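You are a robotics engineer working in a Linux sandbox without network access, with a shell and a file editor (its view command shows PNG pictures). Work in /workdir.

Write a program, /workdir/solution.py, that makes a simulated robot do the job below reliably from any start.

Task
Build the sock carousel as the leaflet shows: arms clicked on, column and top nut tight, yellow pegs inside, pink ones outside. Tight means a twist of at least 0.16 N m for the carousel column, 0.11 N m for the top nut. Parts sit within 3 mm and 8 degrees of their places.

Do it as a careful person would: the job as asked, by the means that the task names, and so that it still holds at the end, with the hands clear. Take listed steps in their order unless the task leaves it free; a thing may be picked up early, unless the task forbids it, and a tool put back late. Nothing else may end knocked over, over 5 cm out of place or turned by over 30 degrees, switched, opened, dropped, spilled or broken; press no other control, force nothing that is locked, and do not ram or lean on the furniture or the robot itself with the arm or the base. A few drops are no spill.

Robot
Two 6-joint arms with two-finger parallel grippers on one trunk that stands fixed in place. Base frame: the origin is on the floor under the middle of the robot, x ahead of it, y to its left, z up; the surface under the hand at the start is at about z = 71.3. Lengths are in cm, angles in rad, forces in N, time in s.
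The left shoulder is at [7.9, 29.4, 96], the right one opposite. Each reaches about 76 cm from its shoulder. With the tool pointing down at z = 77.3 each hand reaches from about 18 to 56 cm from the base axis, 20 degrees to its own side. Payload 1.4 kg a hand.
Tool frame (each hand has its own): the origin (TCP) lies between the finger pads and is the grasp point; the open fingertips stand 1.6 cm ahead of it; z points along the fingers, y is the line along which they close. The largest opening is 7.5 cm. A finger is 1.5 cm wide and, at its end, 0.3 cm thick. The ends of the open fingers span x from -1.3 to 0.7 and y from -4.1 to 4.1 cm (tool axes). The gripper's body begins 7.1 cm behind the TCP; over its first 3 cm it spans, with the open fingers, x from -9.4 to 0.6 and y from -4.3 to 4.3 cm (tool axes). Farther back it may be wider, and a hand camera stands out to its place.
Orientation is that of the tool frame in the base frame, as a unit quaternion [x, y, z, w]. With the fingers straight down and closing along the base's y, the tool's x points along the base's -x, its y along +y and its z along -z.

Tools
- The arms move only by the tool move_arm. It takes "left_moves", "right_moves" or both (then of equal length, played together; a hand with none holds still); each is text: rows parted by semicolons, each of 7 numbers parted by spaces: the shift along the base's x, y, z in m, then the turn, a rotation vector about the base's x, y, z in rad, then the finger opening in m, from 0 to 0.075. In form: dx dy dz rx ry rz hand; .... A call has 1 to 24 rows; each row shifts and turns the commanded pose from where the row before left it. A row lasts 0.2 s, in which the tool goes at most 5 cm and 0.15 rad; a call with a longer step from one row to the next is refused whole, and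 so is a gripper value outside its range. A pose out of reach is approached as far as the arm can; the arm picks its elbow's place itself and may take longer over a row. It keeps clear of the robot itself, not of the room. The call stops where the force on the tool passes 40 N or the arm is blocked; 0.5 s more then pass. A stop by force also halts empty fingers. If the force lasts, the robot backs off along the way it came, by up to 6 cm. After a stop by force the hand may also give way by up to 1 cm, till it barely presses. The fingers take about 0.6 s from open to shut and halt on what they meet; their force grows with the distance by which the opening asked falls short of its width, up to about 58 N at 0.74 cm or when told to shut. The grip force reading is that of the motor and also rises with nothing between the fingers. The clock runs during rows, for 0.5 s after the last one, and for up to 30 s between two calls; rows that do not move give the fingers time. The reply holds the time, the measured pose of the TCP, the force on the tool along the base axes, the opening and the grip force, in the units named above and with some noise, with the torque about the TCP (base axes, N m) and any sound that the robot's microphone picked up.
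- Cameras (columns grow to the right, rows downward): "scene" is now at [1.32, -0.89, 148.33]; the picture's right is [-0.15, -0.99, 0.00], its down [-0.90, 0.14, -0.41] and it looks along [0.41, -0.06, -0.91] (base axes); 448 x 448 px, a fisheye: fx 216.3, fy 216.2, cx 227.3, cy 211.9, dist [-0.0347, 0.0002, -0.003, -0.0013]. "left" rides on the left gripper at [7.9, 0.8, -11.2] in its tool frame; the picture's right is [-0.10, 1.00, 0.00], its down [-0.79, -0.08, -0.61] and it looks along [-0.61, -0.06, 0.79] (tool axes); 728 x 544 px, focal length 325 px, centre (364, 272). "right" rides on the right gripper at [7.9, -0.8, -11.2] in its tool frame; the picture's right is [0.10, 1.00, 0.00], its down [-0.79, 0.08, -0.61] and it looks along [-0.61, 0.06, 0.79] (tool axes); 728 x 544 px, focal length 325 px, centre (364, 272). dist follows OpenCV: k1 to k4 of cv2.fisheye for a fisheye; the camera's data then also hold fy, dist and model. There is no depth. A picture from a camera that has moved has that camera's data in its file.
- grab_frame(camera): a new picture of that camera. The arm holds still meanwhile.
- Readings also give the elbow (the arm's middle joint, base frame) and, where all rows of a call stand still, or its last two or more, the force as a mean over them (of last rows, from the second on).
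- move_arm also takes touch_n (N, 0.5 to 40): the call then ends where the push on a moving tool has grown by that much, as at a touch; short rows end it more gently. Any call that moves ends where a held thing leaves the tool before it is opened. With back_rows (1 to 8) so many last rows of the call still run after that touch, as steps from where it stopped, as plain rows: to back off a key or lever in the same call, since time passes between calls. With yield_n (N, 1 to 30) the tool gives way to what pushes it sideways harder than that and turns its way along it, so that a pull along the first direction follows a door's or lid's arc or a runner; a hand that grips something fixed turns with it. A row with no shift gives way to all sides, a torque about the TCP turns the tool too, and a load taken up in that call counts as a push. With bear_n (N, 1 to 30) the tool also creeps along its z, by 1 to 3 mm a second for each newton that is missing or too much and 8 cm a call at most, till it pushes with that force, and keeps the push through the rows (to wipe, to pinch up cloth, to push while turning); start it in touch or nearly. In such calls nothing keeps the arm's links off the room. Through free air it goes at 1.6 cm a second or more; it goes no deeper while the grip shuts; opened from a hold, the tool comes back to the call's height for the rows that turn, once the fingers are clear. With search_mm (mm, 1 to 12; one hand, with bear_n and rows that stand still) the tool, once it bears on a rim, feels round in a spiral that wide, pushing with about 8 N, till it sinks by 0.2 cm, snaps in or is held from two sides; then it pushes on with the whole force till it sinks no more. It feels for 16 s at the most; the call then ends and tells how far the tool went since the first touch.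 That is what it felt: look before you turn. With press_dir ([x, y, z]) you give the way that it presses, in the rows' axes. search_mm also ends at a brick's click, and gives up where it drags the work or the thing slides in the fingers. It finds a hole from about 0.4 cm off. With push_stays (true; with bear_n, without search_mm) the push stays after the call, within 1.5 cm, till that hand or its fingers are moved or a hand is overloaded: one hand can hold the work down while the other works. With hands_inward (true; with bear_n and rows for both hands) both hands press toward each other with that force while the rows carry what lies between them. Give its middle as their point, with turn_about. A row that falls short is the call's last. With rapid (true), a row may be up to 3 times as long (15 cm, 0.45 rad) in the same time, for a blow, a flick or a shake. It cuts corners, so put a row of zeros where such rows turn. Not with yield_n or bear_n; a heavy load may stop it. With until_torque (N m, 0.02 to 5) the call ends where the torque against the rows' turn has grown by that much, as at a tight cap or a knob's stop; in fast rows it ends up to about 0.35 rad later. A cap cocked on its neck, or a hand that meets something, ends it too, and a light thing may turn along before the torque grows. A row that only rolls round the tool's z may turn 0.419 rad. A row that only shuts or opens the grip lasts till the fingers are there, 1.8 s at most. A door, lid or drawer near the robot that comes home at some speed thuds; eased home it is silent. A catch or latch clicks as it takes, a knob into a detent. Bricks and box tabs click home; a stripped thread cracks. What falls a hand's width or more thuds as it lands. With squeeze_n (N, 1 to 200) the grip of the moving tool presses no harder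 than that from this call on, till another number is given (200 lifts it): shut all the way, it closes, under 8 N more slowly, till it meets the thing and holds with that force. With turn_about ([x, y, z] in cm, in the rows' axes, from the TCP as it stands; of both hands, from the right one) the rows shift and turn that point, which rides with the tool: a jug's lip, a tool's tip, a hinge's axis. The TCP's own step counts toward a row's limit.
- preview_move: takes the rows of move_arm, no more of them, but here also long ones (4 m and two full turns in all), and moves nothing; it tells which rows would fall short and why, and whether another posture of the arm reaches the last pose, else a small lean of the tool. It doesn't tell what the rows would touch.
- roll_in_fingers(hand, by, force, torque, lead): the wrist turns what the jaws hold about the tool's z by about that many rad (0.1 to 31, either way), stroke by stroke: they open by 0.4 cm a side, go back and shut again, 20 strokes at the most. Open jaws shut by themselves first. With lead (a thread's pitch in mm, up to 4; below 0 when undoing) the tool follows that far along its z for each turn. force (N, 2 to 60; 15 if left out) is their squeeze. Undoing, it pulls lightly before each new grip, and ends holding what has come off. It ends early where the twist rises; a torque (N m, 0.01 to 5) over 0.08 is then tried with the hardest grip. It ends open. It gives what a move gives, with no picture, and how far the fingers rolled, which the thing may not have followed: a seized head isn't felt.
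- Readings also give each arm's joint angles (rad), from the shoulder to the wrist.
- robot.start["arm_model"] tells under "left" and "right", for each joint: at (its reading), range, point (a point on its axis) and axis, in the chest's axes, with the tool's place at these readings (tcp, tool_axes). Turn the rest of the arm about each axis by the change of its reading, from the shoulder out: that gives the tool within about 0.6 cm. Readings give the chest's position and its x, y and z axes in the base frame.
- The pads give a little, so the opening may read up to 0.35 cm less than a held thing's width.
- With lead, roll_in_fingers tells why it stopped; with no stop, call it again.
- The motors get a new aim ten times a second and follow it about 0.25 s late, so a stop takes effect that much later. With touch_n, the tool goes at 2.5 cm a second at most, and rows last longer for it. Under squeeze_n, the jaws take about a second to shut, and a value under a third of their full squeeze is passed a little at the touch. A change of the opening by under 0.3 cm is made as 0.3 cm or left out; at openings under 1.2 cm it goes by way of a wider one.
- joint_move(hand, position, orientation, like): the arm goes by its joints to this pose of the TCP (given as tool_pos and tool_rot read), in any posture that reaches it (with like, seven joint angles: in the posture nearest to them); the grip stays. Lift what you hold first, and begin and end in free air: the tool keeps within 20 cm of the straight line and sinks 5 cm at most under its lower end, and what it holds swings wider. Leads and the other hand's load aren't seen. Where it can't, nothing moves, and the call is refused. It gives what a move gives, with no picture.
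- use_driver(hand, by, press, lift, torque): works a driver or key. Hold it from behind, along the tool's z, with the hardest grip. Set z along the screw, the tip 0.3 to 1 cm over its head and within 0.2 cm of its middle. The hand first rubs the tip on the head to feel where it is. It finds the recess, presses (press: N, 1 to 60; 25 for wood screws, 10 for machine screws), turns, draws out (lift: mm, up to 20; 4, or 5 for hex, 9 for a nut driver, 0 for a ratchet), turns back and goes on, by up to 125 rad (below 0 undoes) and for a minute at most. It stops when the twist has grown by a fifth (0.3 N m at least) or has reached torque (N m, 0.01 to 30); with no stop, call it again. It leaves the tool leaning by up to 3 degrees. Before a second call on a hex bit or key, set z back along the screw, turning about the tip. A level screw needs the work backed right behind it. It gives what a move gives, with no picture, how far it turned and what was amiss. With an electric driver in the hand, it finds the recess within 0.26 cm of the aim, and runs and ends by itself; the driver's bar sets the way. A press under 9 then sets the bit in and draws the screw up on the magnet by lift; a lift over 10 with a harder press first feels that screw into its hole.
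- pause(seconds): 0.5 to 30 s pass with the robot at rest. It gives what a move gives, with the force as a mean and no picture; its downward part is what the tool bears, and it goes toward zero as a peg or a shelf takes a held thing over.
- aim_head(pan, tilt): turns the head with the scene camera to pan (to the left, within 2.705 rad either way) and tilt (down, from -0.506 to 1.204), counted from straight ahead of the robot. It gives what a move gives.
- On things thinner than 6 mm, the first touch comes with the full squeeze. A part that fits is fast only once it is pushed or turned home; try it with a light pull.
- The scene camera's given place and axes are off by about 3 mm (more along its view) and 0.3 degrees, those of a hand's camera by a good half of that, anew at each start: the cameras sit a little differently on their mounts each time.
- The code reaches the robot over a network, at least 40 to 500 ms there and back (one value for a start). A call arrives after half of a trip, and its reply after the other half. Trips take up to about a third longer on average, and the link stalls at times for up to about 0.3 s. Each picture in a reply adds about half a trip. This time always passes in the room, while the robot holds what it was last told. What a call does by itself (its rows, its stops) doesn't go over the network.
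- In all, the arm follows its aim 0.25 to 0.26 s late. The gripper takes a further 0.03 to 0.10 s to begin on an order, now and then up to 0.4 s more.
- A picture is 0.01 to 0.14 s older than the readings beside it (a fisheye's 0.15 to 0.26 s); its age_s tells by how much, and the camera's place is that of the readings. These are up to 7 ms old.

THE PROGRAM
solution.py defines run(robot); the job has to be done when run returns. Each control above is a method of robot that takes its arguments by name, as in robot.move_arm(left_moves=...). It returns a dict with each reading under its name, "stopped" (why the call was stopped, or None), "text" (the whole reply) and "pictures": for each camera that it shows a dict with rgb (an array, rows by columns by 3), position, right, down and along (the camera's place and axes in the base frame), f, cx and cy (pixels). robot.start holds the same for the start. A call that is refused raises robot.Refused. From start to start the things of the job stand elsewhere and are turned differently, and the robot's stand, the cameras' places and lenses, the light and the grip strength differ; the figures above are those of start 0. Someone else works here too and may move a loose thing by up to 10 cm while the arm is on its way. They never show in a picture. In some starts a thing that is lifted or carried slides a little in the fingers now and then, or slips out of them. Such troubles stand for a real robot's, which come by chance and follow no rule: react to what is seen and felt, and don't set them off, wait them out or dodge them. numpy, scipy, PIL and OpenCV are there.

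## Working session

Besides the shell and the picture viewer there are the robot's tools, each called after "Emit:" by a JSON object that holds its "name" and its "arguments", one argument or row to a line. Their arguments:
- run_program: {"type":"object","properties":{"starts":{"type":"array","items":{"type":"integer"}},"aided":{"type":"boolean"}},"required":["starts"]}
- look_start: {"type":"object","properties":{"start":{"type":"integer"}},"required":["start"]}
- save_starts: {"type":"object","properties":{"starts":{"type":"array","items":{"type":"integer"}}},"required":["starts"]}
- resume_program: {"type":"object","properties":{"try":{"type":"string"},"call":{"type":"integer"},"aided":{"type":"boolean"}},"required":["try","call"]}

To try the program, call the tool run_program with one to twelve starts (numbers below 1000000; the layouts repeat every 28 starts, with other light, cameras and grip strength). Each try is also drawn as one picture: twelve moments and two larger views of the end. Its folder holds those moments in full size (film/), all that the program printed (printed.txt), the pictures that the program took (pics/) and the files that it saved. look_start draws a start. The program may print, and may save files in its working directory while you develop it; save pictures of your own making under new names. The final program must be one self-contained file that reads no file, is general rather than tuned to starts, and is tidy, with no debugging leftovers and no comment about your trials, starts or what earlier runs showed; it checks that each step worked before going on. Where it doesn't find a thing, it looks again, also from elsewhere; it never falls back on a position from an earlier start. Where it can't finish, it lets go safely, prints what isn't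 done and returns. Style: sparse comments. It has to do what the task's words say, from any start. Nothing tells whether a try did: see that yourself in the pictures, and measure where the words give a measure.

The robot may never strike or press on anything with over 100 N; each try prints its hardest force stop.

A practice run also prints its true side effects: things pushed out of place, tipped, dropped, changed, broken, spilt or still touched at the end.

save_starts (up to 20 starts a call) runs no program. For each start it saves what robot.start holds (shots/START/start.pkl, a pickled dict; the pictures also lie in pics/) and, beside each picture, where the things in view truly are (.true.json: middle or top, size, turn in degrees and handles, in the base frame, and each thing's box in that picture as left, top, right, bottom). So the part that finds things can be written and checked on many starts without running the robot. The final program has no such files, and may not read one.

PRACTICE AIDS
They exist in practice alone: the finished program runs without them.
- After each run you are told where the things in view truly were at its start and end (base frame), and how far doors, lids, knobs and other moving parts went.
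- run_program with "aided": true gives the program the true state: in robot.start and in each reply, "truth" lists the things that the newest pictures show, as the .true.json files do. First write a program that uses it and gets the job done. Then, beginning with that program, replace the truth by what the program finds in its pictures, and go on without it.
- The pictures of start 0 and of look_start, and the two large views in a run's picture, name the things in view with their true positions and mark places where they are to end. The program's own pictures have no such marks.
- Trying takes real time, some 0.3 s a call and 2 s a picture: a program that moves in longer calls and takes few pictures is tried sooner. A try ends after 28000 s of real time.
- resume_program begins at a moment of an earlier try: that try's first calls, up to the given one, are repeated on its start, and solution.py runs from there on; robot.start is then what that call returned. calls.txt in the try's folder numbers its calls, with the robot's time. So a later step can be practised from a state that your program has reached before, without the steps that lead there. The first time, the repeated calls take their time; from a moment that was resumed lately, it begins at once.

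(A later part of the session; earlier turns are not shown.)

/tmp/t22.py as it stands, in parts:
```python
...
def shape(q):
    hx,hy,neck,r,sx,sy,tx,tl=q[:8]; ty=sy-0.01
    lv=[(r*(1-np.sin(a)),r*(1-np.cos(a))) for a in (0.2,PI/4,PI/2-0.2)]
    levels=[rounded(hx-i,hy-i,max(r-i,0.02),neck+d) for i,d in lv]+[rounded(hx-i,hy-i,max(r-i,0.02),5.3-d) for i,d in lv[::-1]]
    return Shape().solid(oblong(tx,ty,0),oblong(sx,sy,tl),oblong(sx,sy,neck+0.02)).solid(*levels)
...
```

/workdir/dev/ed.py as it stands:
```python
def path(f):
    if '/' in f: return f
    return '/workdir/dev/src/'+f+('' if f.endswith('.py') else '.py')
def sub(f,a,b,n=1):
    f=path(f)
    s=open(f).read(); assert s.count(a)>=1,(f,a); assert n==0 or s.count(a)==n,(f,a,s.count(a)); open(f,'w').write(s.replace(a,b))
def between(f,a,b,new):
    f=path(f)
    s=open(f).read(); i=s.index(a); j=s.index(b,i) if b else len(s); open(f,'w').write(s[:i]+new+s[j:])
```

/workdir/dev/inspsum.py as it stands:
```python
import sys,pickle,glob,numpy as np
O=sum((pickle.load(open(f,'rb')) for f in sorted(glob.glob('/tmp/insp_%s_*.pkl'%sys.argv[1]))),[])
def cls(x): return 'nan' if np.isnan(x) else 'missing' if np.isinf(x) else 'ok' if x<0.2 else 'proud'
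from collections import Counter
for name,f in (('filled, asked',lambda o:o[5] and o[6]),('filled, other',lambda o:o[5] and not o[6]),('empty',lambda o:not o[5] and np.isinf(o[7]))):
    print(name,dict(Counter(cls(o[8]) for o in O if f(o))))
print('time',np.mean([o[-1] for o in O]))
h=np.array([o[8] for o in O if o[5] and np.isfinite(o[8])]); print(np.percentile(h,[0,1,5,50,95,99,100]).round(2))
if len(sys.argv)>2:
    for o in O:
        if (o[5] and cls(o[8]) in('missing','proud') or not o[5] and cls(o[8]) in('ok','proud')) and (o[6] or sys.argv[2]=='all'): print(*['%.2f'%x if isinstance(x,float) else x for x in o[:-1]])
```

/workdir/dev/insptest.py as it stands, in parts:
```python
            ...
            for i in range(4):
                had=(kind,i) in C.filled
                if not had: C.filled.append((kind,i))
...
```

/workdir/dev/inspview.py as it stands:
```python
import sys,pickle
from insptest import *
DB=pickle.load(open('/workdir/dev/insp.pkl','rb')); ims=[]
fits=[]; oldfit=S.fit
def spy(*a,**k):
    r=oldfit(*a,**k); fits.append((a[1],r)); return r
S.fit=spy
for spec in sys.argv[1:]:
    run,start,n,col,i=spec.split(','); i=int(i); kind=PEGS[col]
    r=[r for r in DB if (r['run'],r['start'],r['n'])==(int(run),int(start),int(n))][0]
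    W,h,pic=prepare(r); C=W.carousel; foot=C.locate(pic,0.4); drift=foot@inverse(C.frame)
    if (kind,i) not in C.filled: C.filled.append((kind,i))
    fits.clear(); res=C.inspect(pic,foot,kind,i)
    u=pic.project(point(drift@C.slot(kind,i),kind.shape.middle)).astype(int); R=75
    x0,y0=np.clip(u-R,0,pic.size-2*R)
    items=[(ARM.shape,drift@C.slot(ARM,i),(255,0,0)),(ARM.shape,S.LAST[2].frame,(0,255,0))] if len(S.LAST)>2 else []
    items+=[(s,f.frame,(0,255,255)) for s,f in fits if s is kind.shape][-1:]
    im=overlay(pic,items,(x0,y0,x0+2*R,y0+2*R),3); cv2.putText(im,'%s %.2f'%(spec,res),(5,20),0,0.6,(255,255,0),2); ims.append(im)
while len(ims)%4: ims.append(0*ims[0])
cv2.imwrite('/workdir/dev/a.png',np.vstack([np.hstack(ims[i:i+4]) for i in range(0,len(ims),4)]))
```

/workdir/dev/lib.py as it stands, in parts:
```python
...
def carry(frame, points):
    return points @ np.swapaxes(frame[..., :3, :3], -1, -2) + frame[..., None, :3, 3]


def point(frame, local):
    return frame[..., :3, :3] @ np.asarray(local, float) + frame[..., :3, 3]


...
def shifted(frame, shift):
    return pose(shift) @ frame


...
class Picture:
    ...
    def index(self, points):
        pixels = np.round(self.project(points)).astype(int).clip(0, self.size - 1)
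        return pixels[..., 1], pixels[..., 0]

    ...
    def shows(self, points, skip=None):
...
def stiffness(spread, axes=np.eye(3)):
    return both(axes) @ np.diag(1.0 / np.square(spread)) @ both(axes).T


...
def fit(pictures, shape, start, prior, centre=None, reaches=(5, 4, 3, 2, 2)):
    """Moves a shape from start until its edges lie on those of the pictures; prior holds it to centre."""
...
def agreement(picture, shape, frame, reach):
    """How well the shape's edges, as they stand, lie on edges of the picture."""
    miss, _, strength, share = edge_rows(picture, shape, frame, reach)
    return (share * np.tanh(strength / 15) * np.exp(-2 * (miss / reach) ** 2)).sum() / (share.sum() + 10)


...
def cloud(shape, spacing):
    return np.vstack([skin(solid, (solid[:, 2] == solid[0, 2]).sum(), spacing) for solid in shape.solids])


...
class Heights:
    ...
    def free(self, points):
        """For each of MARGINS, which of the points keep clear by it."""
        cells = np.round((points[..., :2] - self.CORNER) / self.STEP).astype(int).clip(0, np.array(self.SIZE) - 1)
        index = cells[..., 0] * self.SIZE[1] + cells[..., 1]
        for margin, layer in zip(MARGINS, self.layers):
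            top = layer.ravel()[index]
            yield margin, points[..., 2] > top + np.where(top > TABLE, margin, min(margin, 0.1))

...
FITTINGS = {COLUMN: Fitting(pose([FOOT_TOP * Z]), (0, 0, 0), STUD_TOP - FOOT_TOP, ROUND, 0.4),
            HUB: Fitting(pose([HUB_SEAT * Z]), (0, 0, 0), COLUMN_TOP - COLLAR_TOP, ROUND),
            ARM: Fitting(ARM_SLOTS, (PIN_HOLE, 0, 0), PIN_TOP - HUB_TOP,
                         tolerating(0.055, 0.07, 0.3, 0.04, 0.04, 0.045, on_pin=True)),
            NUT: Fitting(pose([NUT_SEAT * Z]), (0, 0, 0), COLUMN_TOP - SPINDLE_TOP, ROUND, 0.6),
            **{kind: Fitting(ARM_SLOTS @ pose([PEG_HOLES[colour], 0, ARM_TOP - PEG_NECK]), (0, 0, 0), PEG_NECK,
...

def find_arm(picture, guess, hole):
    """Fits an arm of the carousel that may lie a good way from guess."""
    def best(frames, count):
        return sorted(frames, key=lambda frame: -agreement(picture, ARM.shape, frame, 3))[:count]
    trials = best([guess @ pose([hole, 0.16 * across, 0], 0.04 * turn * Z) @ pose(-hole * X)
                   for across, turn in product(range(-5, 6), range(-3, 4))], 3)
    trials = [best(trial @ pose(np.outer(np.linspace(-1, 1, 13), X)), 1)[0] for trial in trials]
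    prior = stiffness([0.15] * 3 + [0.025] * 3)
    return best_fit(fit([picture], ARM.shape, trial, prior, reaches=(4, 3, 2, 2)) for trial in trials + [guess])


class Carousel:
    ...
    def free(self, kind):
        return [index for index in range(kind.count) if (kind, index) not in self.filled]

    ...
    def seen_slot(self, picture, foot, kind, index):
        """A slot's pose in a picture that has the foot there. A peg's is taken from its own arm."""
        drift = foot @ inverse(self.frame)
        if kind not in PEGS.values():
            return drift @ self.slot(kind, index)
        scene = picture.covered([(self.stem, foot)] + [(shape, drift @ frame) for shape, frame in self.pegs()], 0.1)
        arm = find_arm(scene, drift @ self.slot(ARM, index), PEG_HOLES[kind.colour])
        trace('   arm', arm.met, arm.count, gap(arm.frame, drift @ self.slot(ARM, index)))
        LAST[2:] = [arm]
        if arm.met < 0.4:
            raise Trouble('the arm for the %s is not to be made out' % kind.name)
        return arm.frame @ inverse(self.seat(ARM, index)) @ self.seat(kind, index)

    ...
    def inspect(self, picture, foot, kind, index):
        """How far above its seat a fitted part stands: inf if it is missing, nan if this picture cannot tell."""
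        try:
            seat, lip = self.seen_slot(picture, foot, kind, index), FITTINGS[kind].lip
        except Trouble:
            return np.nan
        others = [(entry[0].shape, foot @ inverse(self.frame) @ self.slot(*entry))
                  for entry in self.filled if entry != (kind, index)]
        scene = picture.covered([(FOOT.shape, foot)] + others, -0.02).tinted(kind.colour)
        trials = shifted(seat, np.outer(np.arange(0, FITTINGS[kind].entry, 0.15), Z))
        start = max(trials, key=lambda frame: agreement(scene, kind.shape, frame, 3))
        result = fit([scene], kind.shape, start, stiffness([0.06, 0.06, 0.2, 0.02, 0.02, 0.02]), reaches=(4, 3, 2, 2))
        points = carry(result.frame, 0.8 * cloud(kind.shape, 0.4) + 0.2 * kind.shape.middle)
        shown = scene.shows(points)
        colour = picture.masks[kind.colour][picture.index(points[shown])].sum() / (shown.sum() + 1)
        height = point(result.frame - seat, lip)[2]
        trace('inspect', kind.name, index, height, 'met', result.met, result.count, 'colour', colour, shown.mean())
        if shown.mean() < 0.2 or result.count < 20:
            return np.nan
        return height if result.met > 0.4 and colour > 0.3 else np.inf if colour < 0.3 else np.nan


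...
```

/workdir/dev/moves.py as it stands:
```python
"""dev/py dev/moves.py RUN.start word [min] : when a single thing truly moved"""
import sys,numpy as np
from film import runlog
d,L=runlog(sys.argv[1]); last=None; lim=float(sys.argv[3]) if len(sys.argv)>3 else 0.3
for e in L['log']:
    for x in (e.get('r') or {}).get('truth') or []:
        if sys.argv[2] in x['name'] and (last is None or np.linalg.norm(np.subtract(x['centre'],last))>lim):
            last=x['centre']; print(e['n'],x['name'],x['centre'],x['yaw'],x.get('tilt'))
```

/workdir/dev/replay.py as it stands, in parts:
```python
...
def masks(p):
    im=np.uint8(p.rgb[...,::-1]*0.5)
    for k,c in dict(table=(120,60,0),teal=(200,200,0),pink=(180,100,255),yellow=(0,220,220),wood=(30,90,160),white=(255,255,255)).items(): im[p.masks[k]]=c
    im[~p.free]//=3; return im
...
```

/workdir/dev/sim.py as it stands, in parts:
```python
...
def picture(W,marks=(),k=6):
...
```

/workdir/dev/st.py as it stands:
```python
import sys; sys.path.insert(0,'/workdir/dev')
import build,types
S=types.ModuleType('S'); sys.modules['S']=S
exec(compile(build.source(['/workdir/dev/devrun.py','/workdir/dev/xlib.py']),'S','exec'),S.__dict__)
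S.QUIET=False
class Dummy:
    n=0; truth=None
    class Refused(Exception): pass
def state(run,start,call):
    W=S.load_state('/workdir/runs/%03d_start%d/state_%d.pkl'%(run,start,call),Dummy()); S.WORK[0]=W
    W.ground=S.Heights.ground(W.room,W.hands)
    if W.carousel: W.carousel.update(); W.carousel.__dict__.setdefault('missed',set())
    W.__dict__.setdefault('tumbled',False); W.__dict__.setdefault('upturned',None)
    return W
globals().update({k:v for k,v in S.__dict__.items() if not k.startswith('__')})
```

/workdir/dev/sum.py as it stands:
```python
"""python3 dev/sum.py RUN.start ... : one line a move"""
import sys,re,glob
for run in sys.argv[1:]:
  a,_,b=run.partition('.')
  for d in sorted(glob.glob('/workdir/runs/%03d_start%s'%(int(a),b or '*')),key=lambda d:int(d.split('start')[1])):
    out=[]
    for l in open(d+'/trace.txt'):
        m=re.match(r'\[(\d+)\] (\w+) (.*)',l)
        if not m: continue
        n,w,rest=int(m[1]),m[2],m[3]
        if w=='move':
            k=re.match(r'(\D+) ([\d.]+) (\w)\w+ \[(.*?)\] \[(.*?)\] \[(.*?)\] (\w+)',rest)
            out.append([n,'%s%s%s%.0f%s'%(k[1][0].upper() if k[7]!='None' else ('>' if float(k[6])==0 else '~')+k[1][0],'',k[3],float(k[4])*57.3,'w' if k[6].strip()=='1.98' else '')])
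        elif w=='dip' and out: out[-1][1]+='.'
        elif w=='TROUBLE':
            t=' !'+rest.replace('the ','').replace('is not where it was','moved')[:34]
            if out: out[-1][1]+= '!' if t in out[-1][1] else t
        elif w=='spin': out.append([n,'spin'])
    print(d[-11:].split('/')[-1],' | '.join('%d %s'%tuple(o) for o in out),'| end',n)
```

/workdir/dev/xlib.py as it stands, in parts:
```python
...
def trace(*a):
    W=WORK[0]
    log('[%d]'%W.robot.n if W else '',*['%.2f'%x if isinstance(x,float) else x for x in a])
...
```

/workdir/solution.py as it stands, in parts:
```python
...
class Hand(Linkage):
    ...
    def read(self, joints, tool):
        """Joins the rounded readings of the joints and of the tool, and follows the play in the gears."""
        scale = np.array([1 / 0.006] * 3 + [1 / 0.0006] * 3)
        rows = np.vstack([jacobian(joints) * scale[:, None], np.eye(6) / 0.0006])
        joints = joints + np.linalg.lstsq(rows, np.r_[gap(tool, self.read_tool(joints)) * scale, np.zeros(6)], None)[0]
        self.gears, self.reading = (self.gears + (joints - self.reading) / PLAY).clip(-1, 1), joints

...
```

View /workdir/dev/a.png

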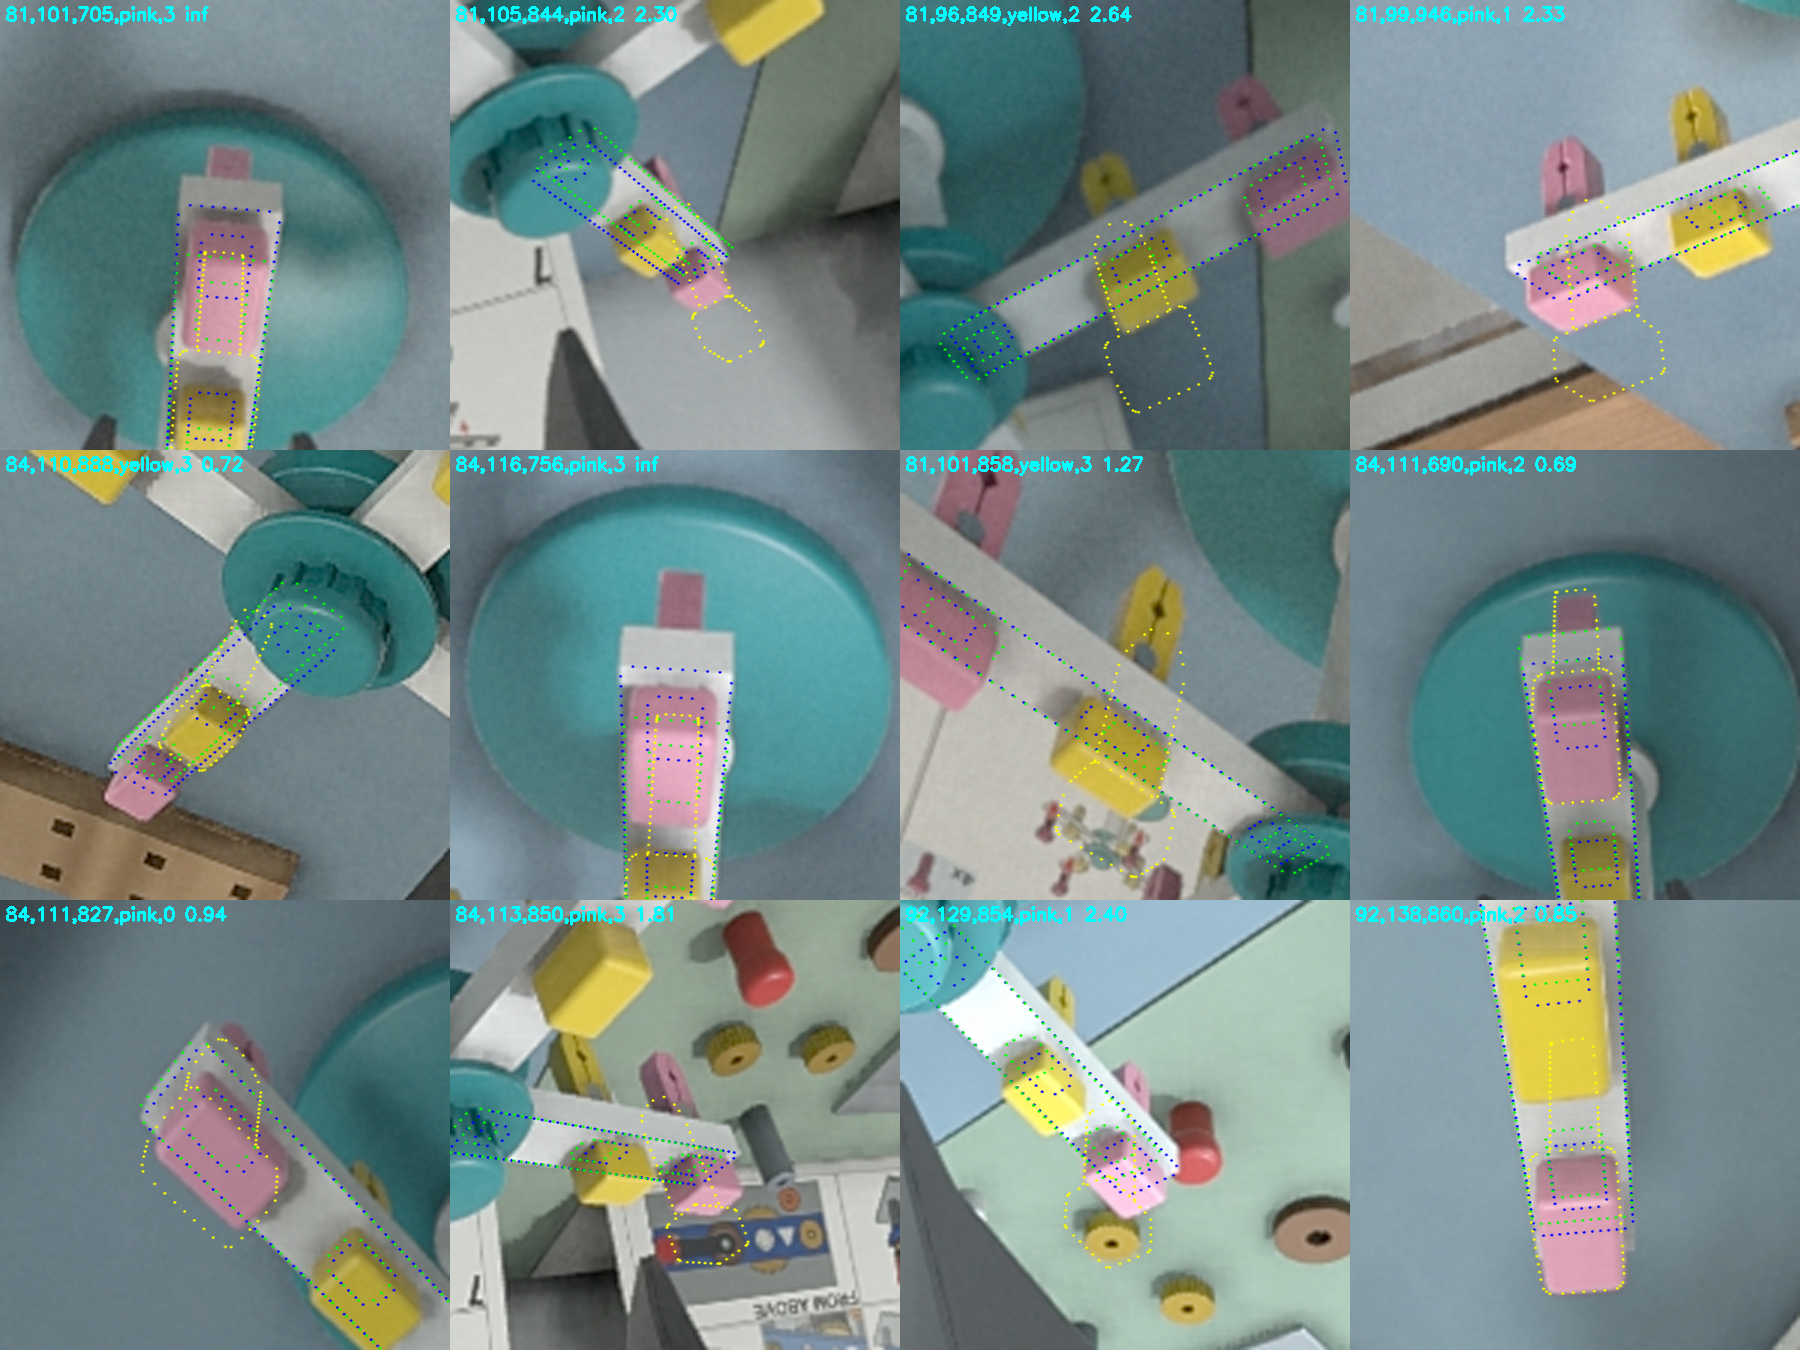

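```bash
cd /workdir && cat > /tmp/e.py <<'E'
from ed import *
sub('h_build','''def find_arm(picture, guess, hole):
    """Fits an arm of the carousel that may lie a good way from guess."""''','''def find_arm(picture, guess, hole, slide):
    """Fits an arm of the carousel that may lie a good way beside guess, and up to slide along it."""''')
sub('h_build',"np.outer(np.linspace(-1, 1, 13), X)","np.outer(np.arange(-slide, slide + 0.01, 1 / 6), X)")
sub('h_build',"PEG_HOLES[kind.colour])\n        trace('   arm'","PEG_HOLES[kind.colour], 1.0 * (index in self.free(kind)))\n        trace('   arm'")
between('h_build',"        trials = shifted(seat, np.outer(np.arange(0, FITTINGS[kind].entry","        height = point(result.frame - seat","""        body = 0.8 * cloud(kind.shape, 0.4) + 0.2 * kind.shape.middle

        def shares(frame):
            points = carry(frame, body)
            shown = scene.shows(points)
            return shown.mean(), picture.masks[kind.colour][picture.index(points[shown])].sum() / (shown.sum() + 1)
        trials = shifted(seat, np.outer(np.arange(0, FITTINGS[kind].entry, 0.15), Z))
        start = max(trials, key=lambda frame: agreement(scene, kind.shape, frame, 3) + shares(frame)[1])
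        result = fit([scene], kind.shape, start, stiffness([0.06, 0.06, 0.2, 0.02, 0.02, 0.02]), reaches=(4, 3, 2, 2))
        shown, colour = shares(result.frame)
""")
sub('h_build',"colour, shown.mean())\n        if shown.mean() < 0.2","colour, shown)\n        if shown < 0.2")
E
dev/py /tmp/e.py; sed -i 's/^                had=(kind,i) in C.filled$/                had=(kind,i) in C.filled\n                if (kind.colour,i) not in asked and (had or (r["n"]+i)%4): continue/' dev/insptest.py
time (dev/py dev/insptest.py a 0 2 & dev/py dev/insptest.py a 1 2; wait); python3 dev/inspsum.py a asked
```

```text
filled, asked {'ok': 621, 'proud': 31, 'nan': 71}
filled, other {}
empty {'missing': 189, 'nan': 72}
time 0.2746802003860183
[-0.13 -0.09 -0.05  0.02  0.19  1.3   2.74]
81 101 788 pink 0 True True 0.34 1.27 0.38
81 105 808 pink 1 True True 2.80 2.74 2.26
81 105 818 pink 1 True True 2.79 2.42 2.42
81 107 793 yellow 1 True True 0.39 0.34 0.32
81 99 828 pink 3 True True -0.16 0.38 0.37
81 99 946 pink 0 True True 0.10 0.30 0.15
84 109 913 pink 0 True True 0.01 0.20 0.20
84 110 803 pink 3 True True -0.04 1.58 0.34
84 112 727 pink 2 True True 0.22 1.33 0.46
84 115 702 pink 0 True True -0.07 1.66 0.17
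84 118 731 pink 0 True True 0.14 0.38 0.00
84 118 798 pink 1 True True 0.17 0.69 -0.06
84 118 848 pink 0 True True 0.08 0.23 0.23
92 126 876 pink 1 True True 2.25 2.14 2.14
92 129 766 pink 0 True True 0.11 0.22 0.55
92 129 824 pink 1 True True -0.04 0.43 0.25
92 132 759 pink 1 True True 0.10 0.23 0.40
92 134 847 pink 0 False True 0.05 0.04 1.86
92 137 875 pink 1 True True -0.01 0.46 0.75
81 101 848 pink 1 True True 0.00 0.52 0.41
81 107 598 yellow 1 True True 0.38 0.24 0.17
81 107 664 pink 1 True True -0.04 0.73 -0.00
81 107 791 yellow 1 True True 0.36 0.36 0.30
84 111 827 pink 0 True True 0.05 0.94 0.94
84 116 676 pink 1 True True 0.15 1.28 0.30
84 117 766 pink 0 True True -0.10 0.21 0.39
92 126 878 pink 1 True True 2.23 2.07 2.06
92 128 785 pink 1 True True 0.16 0.43 0.37
92 132 1072 yellow 3 True True -0.03 0.20 0.21
92 132 1072 pink 3 True True -0.09 0.36 0.33
92 134 849 pink 0 False True 0.06 0.04 3.75
92 135 726 pink 3 True True 0.11 0.83 0.59
92 138 860 pink 2 True True 0.24 0.46 0.82
real	4m15.034s
user	8m2.427s
sys	0m5.418s
```

```bash
cd /workdir && dev/py dev/inspview.py 81,101,788,pink,0 84,110,803,pink,3 84,112,727,pink,2 84,115,702,pink,0 84,118,798,pink,1 81,107,664,pink,1 84,111,827,pink,0 84,116,676,pink,1 92,135,726,pink,3 81,101,848,pink,1 92,137,875,pink,1 92,129,824,pink,1
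```

```text
(no output)
```

View /workdir/dev/a.png

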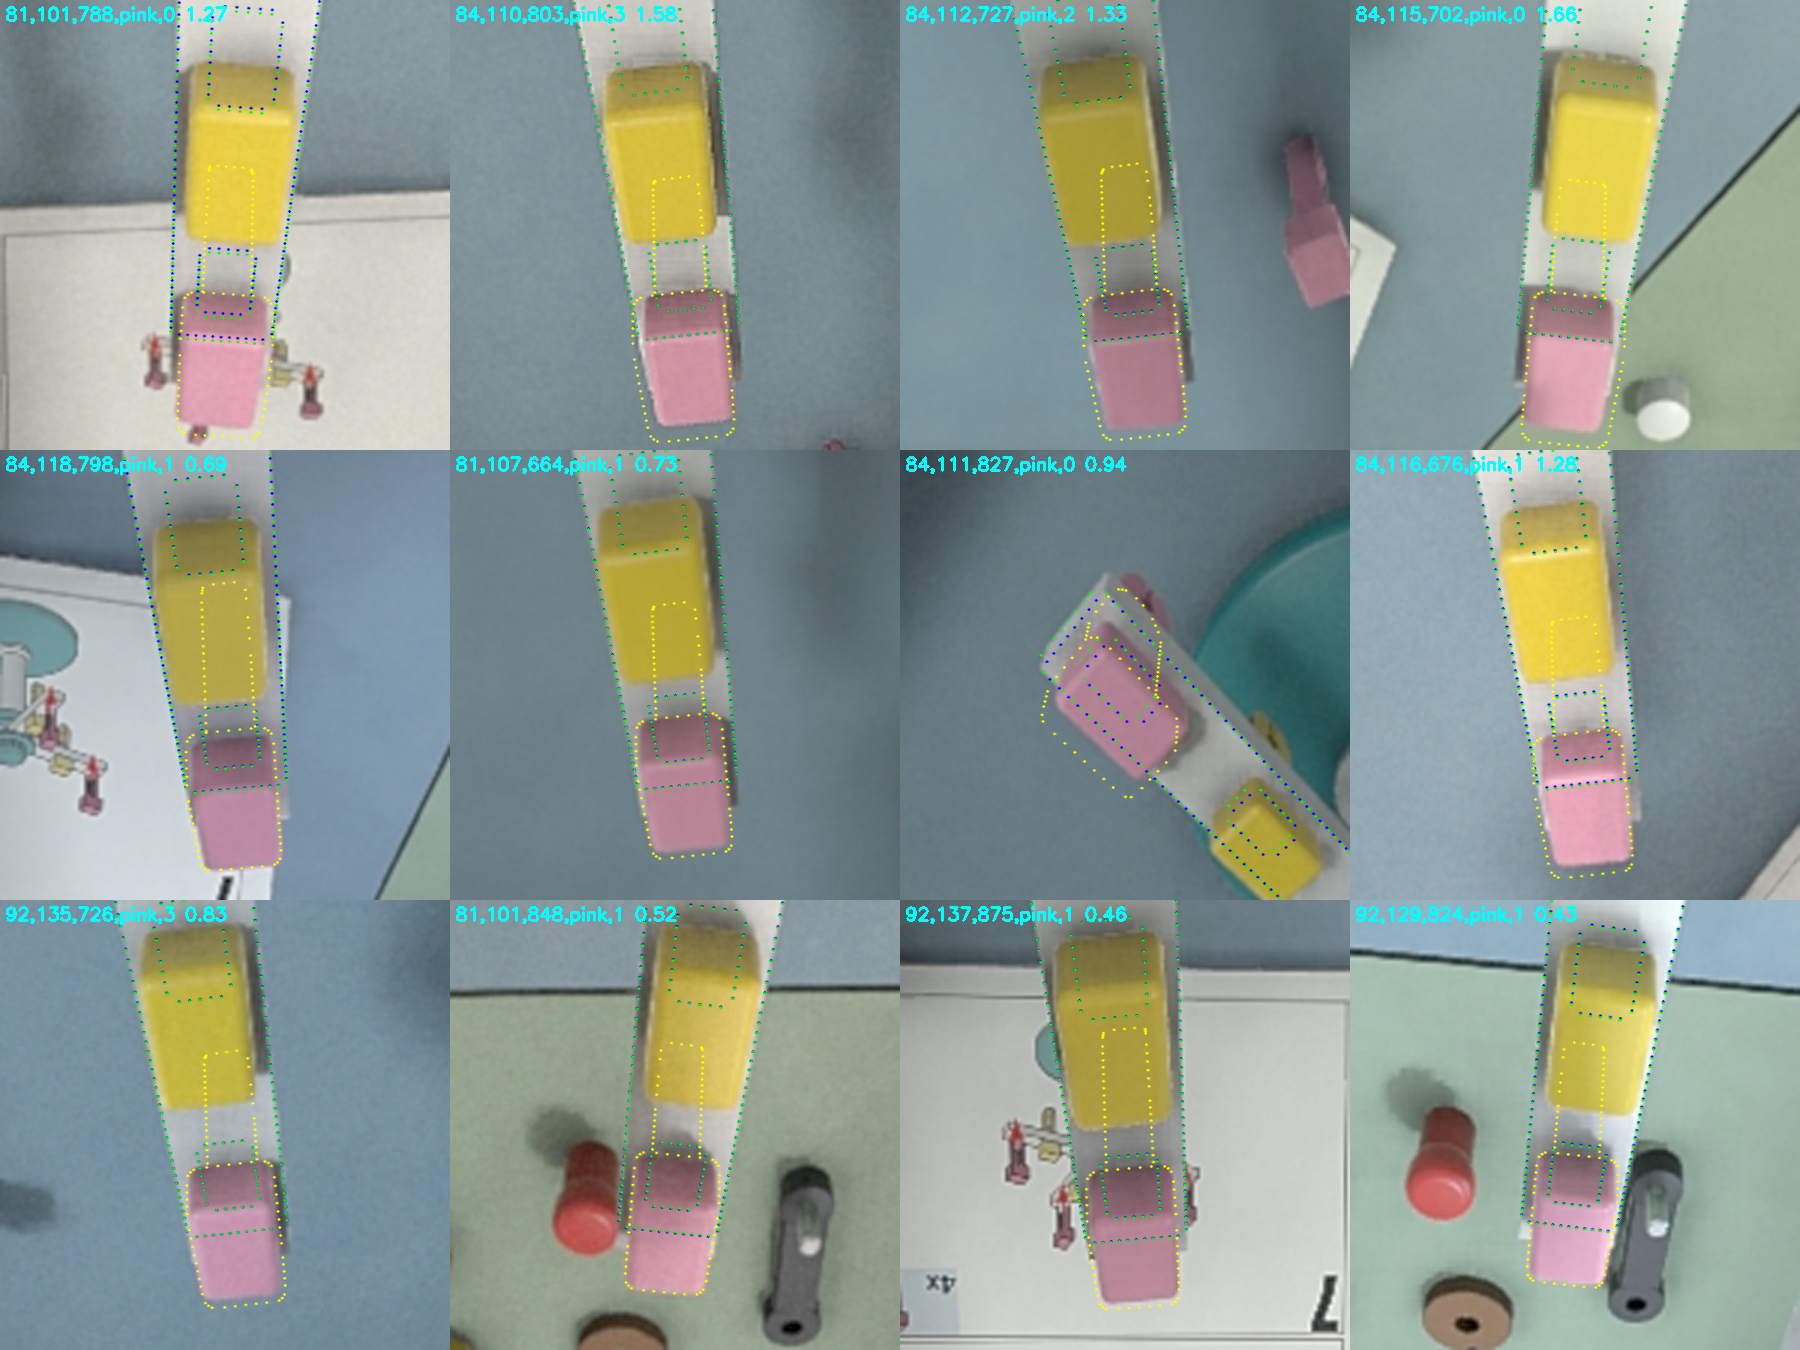

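```bash
cd /workdir && cat runs/085_start128/printed.txt | head -20; sed -n 470,512p runs/085_start128/calls.txt | cut -c1-230; ls runs/085_start128
```

```text
Trying again: the yellow peg is not where it was
The carousel is built.
470 781.5 s move_arm
471 782.4 s move_arm
472 785.1 s move_arm
473 790.4 s move_arm
474 791.5 s move_arm
475 795.0 s move_arm
476 796.0 s move_arm
477 798.9 s move_arm
478 804.5 s move_arm
479 805.6 s move_arm
480 809.3 s move_arm
481 810.2 s move_arm
482 812.9 s move_arm
483 818.9 s move_arm
484 820.0 s move_arm
485 823.5 s move_arm
486 824.6 s move_arm
487 827.3 s move_arm
488 832.4 s move_arm
489 833.5 s move_arm
490 837.2 s move_arm
491 838.1 s move_arm
492 840.8 s move_arm
493 844.7 s move_arm
494 845.9 s move_arm
495 849.5 s move_arm
496 850.4 s move_arm
497 853.1 s move_arm
498 857.1 s move_arm
499 858.2 s move_arm
500 859.7 s move_arm
501 860.7 s joint_move
502 864.9 s move_arm
503 865.2 s grab_frame
504 868.4 s move_arm
505 869.7 s move_arm
506 871.3 s move_arm
507 872.8 s move_arm
508 874.1 s move_arm
509 875.3 s move_arm
510 876.4 s move_arm
511 877.5 s move_arm
512 878.7 s move_arm
calls.txt
film
film.png
pics
printed.txt
solution.py
```

```bash
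cd /workdir && cat runs/0[6-9]*_start*/trace.txt | grep "stroke False" | sed 's/.*\] \([a-zA-Z][^\[]*\)\[.*/\1/' | sed 's/[0-9.]\+/N/g' | sort | uniq -c | sort -rn | head; grep -h "stroke False" runs/092_start*/trace.txt | cut -c1-200; for f in runs/092_start*/trace.txt runs/084_start*/trace.txt; do grep "stroke" $f | awk '{n++; if($3=="False"){printf "%d ",n; n=0}} END{printf "| "}'; done
```

```text
    158 stopped in row N (left hand): the torque grew by the amount asked; the 
     24 stopped in row N (right hand): the torque grew by the amount asked; th 
      4 stopped in row N (left hand): the torque grew by the amount asked; th 
[145] stroke False -1.07 [-0.24 -0.12 -0.28] [2.5 0.7 1.7] 3.04 [ 0.02 -0.08  0.15] stopped in row 4 (left hand): the torque grew by the amount asked; the [([26.3, 16.9, 82.2], 99.0, 0, 76.2)]
[578] stroke False -0.13 [-0.12  0.14 -0.22] [1. 1. 3.] 2.87 [ 0.16 -0.19  0.15] stopped in row 8 (left hand): the torque grew by the amount asked; the [([28.1, 17.2, 88.0], -106.0, 0, 87.0)]
[135] stroke False -1.20 [ 0.02  0.08 -0.15] [ 6.1 -2.1  4.7] 3.00 [ 0.01 -0.12 -0.14] stopped in row 4 (left hand): the torque grew by the amount asked; the [([46.6, 6.4, 82.2], -176.0, 0, 76.2)]
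[562] stroke False 0.03 [-0.08  0.14 -0.25] [-1.6  3.2 -0.5] 2.91 [ 0.06 -0.23 -0.02] stopped in row 9 (left hand): the torque grew by the amount asked; the [([46.6, 6.4, 88.0], 164.0, 0, 87.0)]
[202] stroke False -0.97 [-0.09 -0.09 -0.27] [3.2 1.1 1.5] 3.02 [ 0.08  0.05 -0.04] stopped in row 4 (left hand): the torque grew by the amount asked; the [([34.1, 19.4, 82.2], -144.0, 0, 76.2)]
[596] stroke False -0.13 [-0.14 -0.04 -0.22] [0.2 0.8 1.4] 2.90 [ 0.05 -0.03 -0.22] stopped in row 8 (left hand): the torque grew by the amount asked; the [([34.1, 19.4, 88.0], 3.0, 0, 87.0)]
[176] stroke False -0.98 [ 0.05 -0.23 -0.27] [0.3 3.3 1.9] 2.99 [-0.15  0.11 -0.25] stopped in row 4 (right hand): the torque grew by the amount asked; th [([34.2, -4.2, 82.2], -76.0, 0, 76.2)]
[488] stroke False -0.07 [-0.12  0.02 -0.27] [-1.1  0.2  0.4] 2.90 [ 0.01  0.17 -0.01] stopped in row 8 (right hand): the torque grew by the amount asked; th [([34.2, -4.2, 88.0], -82.0, 0, 87.0)]
[199] stroke False -0.96 [-0.22 -0.13 -0.28] [1.3 1.6 1.6] 3.02 [ 0.   -0.11 -0.2 ] stopped in row 4 (left hand): the torque grew by the amount asked; the [([28.0, 24.0, 82.2], -163.0, 0, 76.2)]
[741] stroke False -0.11 [-0.06 -0.02 -0.24] [0.2 1.5 1.9] 2.87 [ 0.06  0.04 -0.21] stopped in row 8 (left hand): the torque grew by the amount asked; the [([27.9, 24.0, 88.0], 33.0, 0, 87.0)]
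[188] stroke False -1.01 [-0.2  -0.21 -0.21] [1.5 0.7 1.2] 3.05 [ 0.02 -0.06  0.09] stopped in row 4 (left hand): the torque grew by the amount asked; the [([32.2, 23.8, 82.2], -122.0, 0, 76.2)]
[571] stroke False -0.11 [-0.03 -0.02 -0.24] [-0.2  0.2  1.3] 2.87 [ 0.03  0.01 -0.15] stopped in row 8 (left hand): the torque grew by the amount asked; the [([32.2, 23.8, 88.0], 40.0, 0, 87.0)]
[161] stroke False -1.12 [-0.25 -0.29 -0.16] [2.4 1.  2. ] 3.02 [-0.17 -0.11 -0.16] stopped in row 4 (left hand): the torque grew by the amount asked; the [([38.0, 16.8, 82.2], -89.0, 0, 76.2)]
[932] stroke False 0.09 [-0.09  0.13 -0.22] [1.6 0.6 1.9] 2.90 [-0.05  0.05 -0.19] stopped in row 8 (left hand): the torque grew by the amount asked; the [([30.7, 8.4, 88.0], -170.0, 0, 87.0)]
[226] stroke False -1.03 [-0.29 -0.27 -0.25] [1.8 1.3 2. ] 3.04 [ 0.02 -0.09  0.02] stopped in row 4 (left hand): the torque grew by the amount asked; the [([35.2, 18.7, 82.2], -132.0, 0, 76.2)]
[592] stroke False -0.12 [-0.1   0.1  -0.21] [1.  0.9 1.6] 2.88 [ 0.01 -0.01 -0.05] stopped in row 8 (left hand): the torque grew by the amount asked; the [([35.2, 18.7, 88.0], -94.0, 0, 87.0)]
[151] stroke False -0.96 [-0.28 -0.18 -0.28] [1.9 0.4 2. ] 3.00 [-0.03 -0.01 -0.19] stopped in row 4 (left hand): the torque grew by the amount asked; the [([31.0, 19.1, 82.2], -64.0, 0, 76.2)]
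[467] stroke False -0.07 [-0.27  0.09 -0.24] [-0.3  1.3  3.3] 2.89 [-0.26  0.06  0.06] stopped in row 8 (left hand): the torque grew by the amount asked; the [([31.0, 19.1, 88.0], -25.0, 0, 87.0)]
[144] stroke False -0.96 [-0.29 -0.26 -0.18] [0.8 1.7 1.4] 3.04 [-0.03 -0.03 -0.02] stopped in row 4 (left hand): the torque grew by the amount asked; the [([27.1, 26.0, 82.2], -55.0, 0, 76.2)]
[438] stroke False -0.09 [ 0.02 -0.07 -0.21] [0.6 0.1 2.6] 2.90 [-0.02  0.1   0.15] stopped in row 8 (left hand): the torque grew by the amount asked; the [([27.1, 25.9, 88.0], 139.0, 0, 87.0)]
[170] stroke False -0.89 [-0.38 -0.24 -0.22] [1.9 1.6 0.7] 3.03 [-0.09 -0.07  0.07] stopped in row 4 (left hand): the torque grew by the amount asked; the [([23.6, 21.4, 82.2], -84.0, 0, 76.2)]
[605] stroke False 0.06 [-0.01  0.04 -0.18] [0.6 0.3 0.9] 2.89 [ 0.03 -0.07 -0.13] stopped in row 8 (left hand): the torque grew by the amount asked; the [([28.8, 21.7, 88.0], 64.0, 0, 87.0)]
[172] stroke False -1.05 [-0.34 -0.13 -0.22] [2.4 0.8 1.9] 3.04 [-0.01 -0.1   0.04] stopped in row 4 (left hand): the torque grew by the amount asked; the [([29.6, 15.0, 82.2], -74.0, 0, 76.2)]
[616] stroke False -0.07 [-0.18  0.08 -0.22] [0.5 0.1 2.9] 2.90 [-0.09  0.11 -0.09] stopped in row 8 (left hand): the torque grew by the amount asked; the [([29.6, 15.0, 88.0], 26.0, 0, 87.0)]
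6 11 | 6 11 | 6 11 | 6 11 | 6 11 | 6 11 | 6 11 | 6 11 | 6 11 | 6 11 | 6 11 | 6 11 | 6 11 | 6 11 | 6 11 | 6 11 | 6 11 | 6 11 | 6 11 | 6 11 | 6 11 | 6 11 | 6 11 | 3 3 11 | 
```

View /workdir/runs/085_start128/film.png

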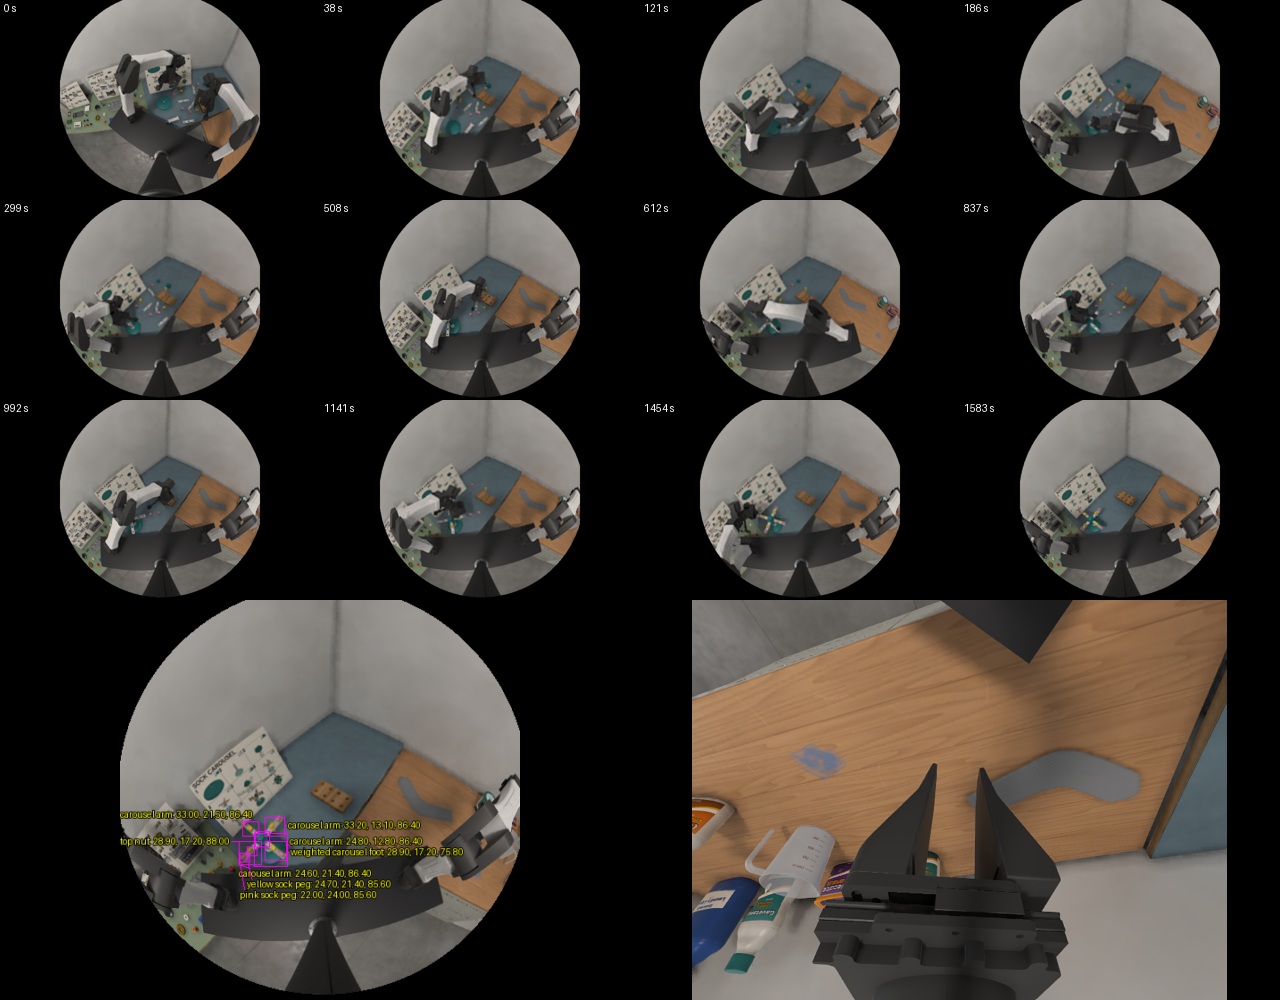

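```bash
cd /workdir && python3 - <<'E'
def dur(d,a,b):
    L=[l.split() for l in open(d+'/calls.txt') if l[0].isdigit()]
    T={int(l[0]):(float(l[1]),l[3]) for l in L}
    print(d,' '.join('%s%.1f'%('' if T[i][1]=='move_arm' else T[i][1][0]+':',T[i][0]-T[i-1][0]) for i in range(a,b)))
dur('runs/085_start128',438,530)
dur('runs/092_start128',538,625)
dur('runs/092_start123',520,605)
dur('runs/092_start137',545,625)
E
ls runs/085_start128/pics | awk -F_ '$1>425 && $1<560' | tr '\n' ' '
```

```text
runs/085_start128 1.9 g:0.2 1.7 1.5 1.5 1.6 g:0.2 1.7 g:0.2 1.5 g:0.3 1.3 1.2 1.4 1.1 1.3 g:0.3 5.9 2.6 j:0.9 3.3 g:0.2 2.8 1.2 2.7 3.9 1.1 3.6 0.9 2.9 5.4 1.2 3.6 0.9 2.7 5.3 1.1 3.5 1.0 2.9 5.6 1.1 3.7 0.9 2.7 6.0 1.1 3.5 1.1 2.7 5.1 1.1 3.7 0.9 2.7 3.9 1.2 3.6 0.9 2.7 4.0 1.1 1.5 j:1.0 4.2 g:0.3 3.2 1.3 1.6 1.5 1.3 1.2 1.1 1.1 1.2 1.1 1.1 1.1 1.2 1.1 1.1 1.1 1.2 1.1 1.3 1.2 3.7 5.6 1.1 3.6 0.9 2.9
runs/092_start128 2.5 j:0.9 3.4 g:0.2 2.7 1.6 1.1 2.8 4.3 1.2 3.5 0.9 2.8 5.5 1.2 3.5 1.0 2.8 4.1 1.1 3.7 1.0 2.7 4.1 1.2 3.5 1.0 2.7 4.7 1.2 3.6 1.0 2.9 5.1 1.1 3.5 1.0 2.8 5.5 1.1 3.5 1.0 2.9 5.9 1.1 3.5 1.0 2.7 5.1 1.2 3.5 0.9 2.8 4.6 1.1 3.8 0.9 2.8 3.4 1.1 1.6 j:0.9 3.6 g:0.2 2.8 1.1 1.7 1.1 1.1 1.2 1.1 1.1 1.2 1.1 1.1 1.1 1.2 1.1 1.2 1.1 1.1 1.4 1.7 g:0.2 5.9 g:0.3 g:0.8
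runs/092_start123 1.4 g:0.2 6.5 0.9 g:0.2 2.9 1.2 2.3 3.9 1.1 3.7 1.1 2.4 5.1 1.2 3.5 1.0 2.5 4.7 1.1 3.7 0.9 2.4 4.7 1.2 3.6 0.9 2.4 4.3 1.1 3.6 1.0 2.3 5.1 1.1 3.6 0.9 2.6 3.9 1.1 3.6 0.9 2.4 4.3 1.2 3.5 1.0 2.3 5.9 1.2 3.5 1.0 2.3 5.6 1.1 3.6 0.9 2.3 3.0 1.1 1.5 j:1.0 3.5 g:0.2 2.9 1.1 1.6 1.6 1.1 1.2 1.1 1.1 1.2 1.1 1.1 1.2 1.1 1.1 1.1 1.2 1.1 1.3 1.8 g:0.2 5.8
runs/092_start137 1.0 1.5 1.0 1.2 g:0.1 5.6 g:0.1 2.7 1.0 2.2 4.2 0.9 3.4 0.8 2.2 5.4 1.4 3.3 0.8 2.2 5.4 1.0 3.4 0.8 2.1 4.2 1.0 3.5 0.8 2.1 5.0 1.0 3.5 0.8 2.1 5.0 1.0 3.4 0.8 2.2 5.4 1.0 3.3 0.8 2.2 5.0 1.0 3.4 0.8 2.3 5.0 1.0 3.4 0.8 2.3 5.0 1.0 3.4 0.8 2.1 3.7 1.0 1.4 j:0.8 3.6 g:0.0 2.6 1.0 1.4 1.5 1.0 1.0 1.0 0.9 1.0 1.0 1.0 1.0 0.9 1.0
427_right.json 427_right.png 429_right.json 429_right.png 431_right.json 431_right.png 436_right.json 436_right.png 438_right.json 438_right.png 443_right.json 443_right.png 447_right.json 447_right.png 449_right.json 449_right.png 456_right.json 456_right.png 460_right.json 460_right.png 466_right.json 466_right.png 468_right.json 468_right.png 470_right.json 470_right.png 473_right.json 473_right.png 480_scene.json 480_scene.png 482_right.json 482_right.png 484_right.json 484_right.png 489_right.json 489_right.png 491_right.json 491_right.png 493_right.json 493_right.png 499_right.json 499_right.png 504_left.json 504_left.png 551_left.json 551_left.png 
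```

```bash
cd /workdir && dev/py dev/moves.py 92.128 foot | head -20; cat dev/moved.py | head -30; python3 dev/sum.py 92.128 | head -30; for r in 086 087 088 089 090 091; do ls -d runs/${r}_*; done
```

```text
1 weighted carousel foot [34.1, 19.3, 75.8] -40.0 0
"""things that moved between two looks, while not near the fingers of a shut hand"""
import sys,numpy as np
from film import runlog
for run in sys.argv[1:]:
    d,L=runlog(run); last={}; T=open(d+'/trace.txt').read()
    import re; moves=[(int(m[1]),m[2]) for m in re.finditer(r'\[(\d+)\] move (\D+) \d',T)]
    for e in L['log']:
        if e['kind']!='grab_frame' or 'r' not in e: continue
        things={}
        for t in e['r'].get('truth') or []: things.setdefault(t['name'],[]).append(t)
        for name,ts in things.items():
            if not any(w in name for w in ('peg','arm','hub','nut','column','foot')): continue
            for t in ts:
                c=np.array(t['centre']); old=last.setdefault(name,[])
                if c[2]>80.5: continue
                k=min(old,key=lambda o:np.linalg.norm(o[0]-c),default=None)
                if k is not None and np.linalg.norm(k[0]-c)<0.45: k[1]=e['n']; continue
                if e['n']>45+L['log'][0]['n']:
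                    cur=[w for n,w in moves if n<e['n']][-1:]
                    if not cur or cur[0].split()[-1] not in name or 'block' in name: print(run,'call',e['n'],name,t['centre'],'tilt',t['tilt'],'was',k and k[0],'at',k and k[1],'during',cur)
                old.append([c,e['n']])
92_start128 44 ~al10 | 67 ~pr40 | 94 ~cr-90 | 115 Cl68... | 237 Hr40. | 292 Al10. | 336 Al20. | 371 Al20. | 414 spin | 421 Ar40. | 452 >nr61 | 462 >nr57 | 471 Nr52 !nut moved  | 478 >nr61 !nut moved  | 483 Nr52.. | 621 Yl20 !yellow peg moved  | 624 Yl20. | 657 Yl20. | 687 Yl10. | 723 Yr40. | 753 Pl20. | 790 Pr20. | 821 spin | 831 Pr20. | 869 Pl50w... | end 942
runs/086_start128
runs/087_start128
runs/088_start128
runs/089_start128
runs/090_start128
runs/091_start128
```

```bash
cd /workdir && dev/go && python3 -c "import ast;ast.parse(open('solution.py').read())" && cp -r dev/src dev/src093
```

```text
(no output)
```

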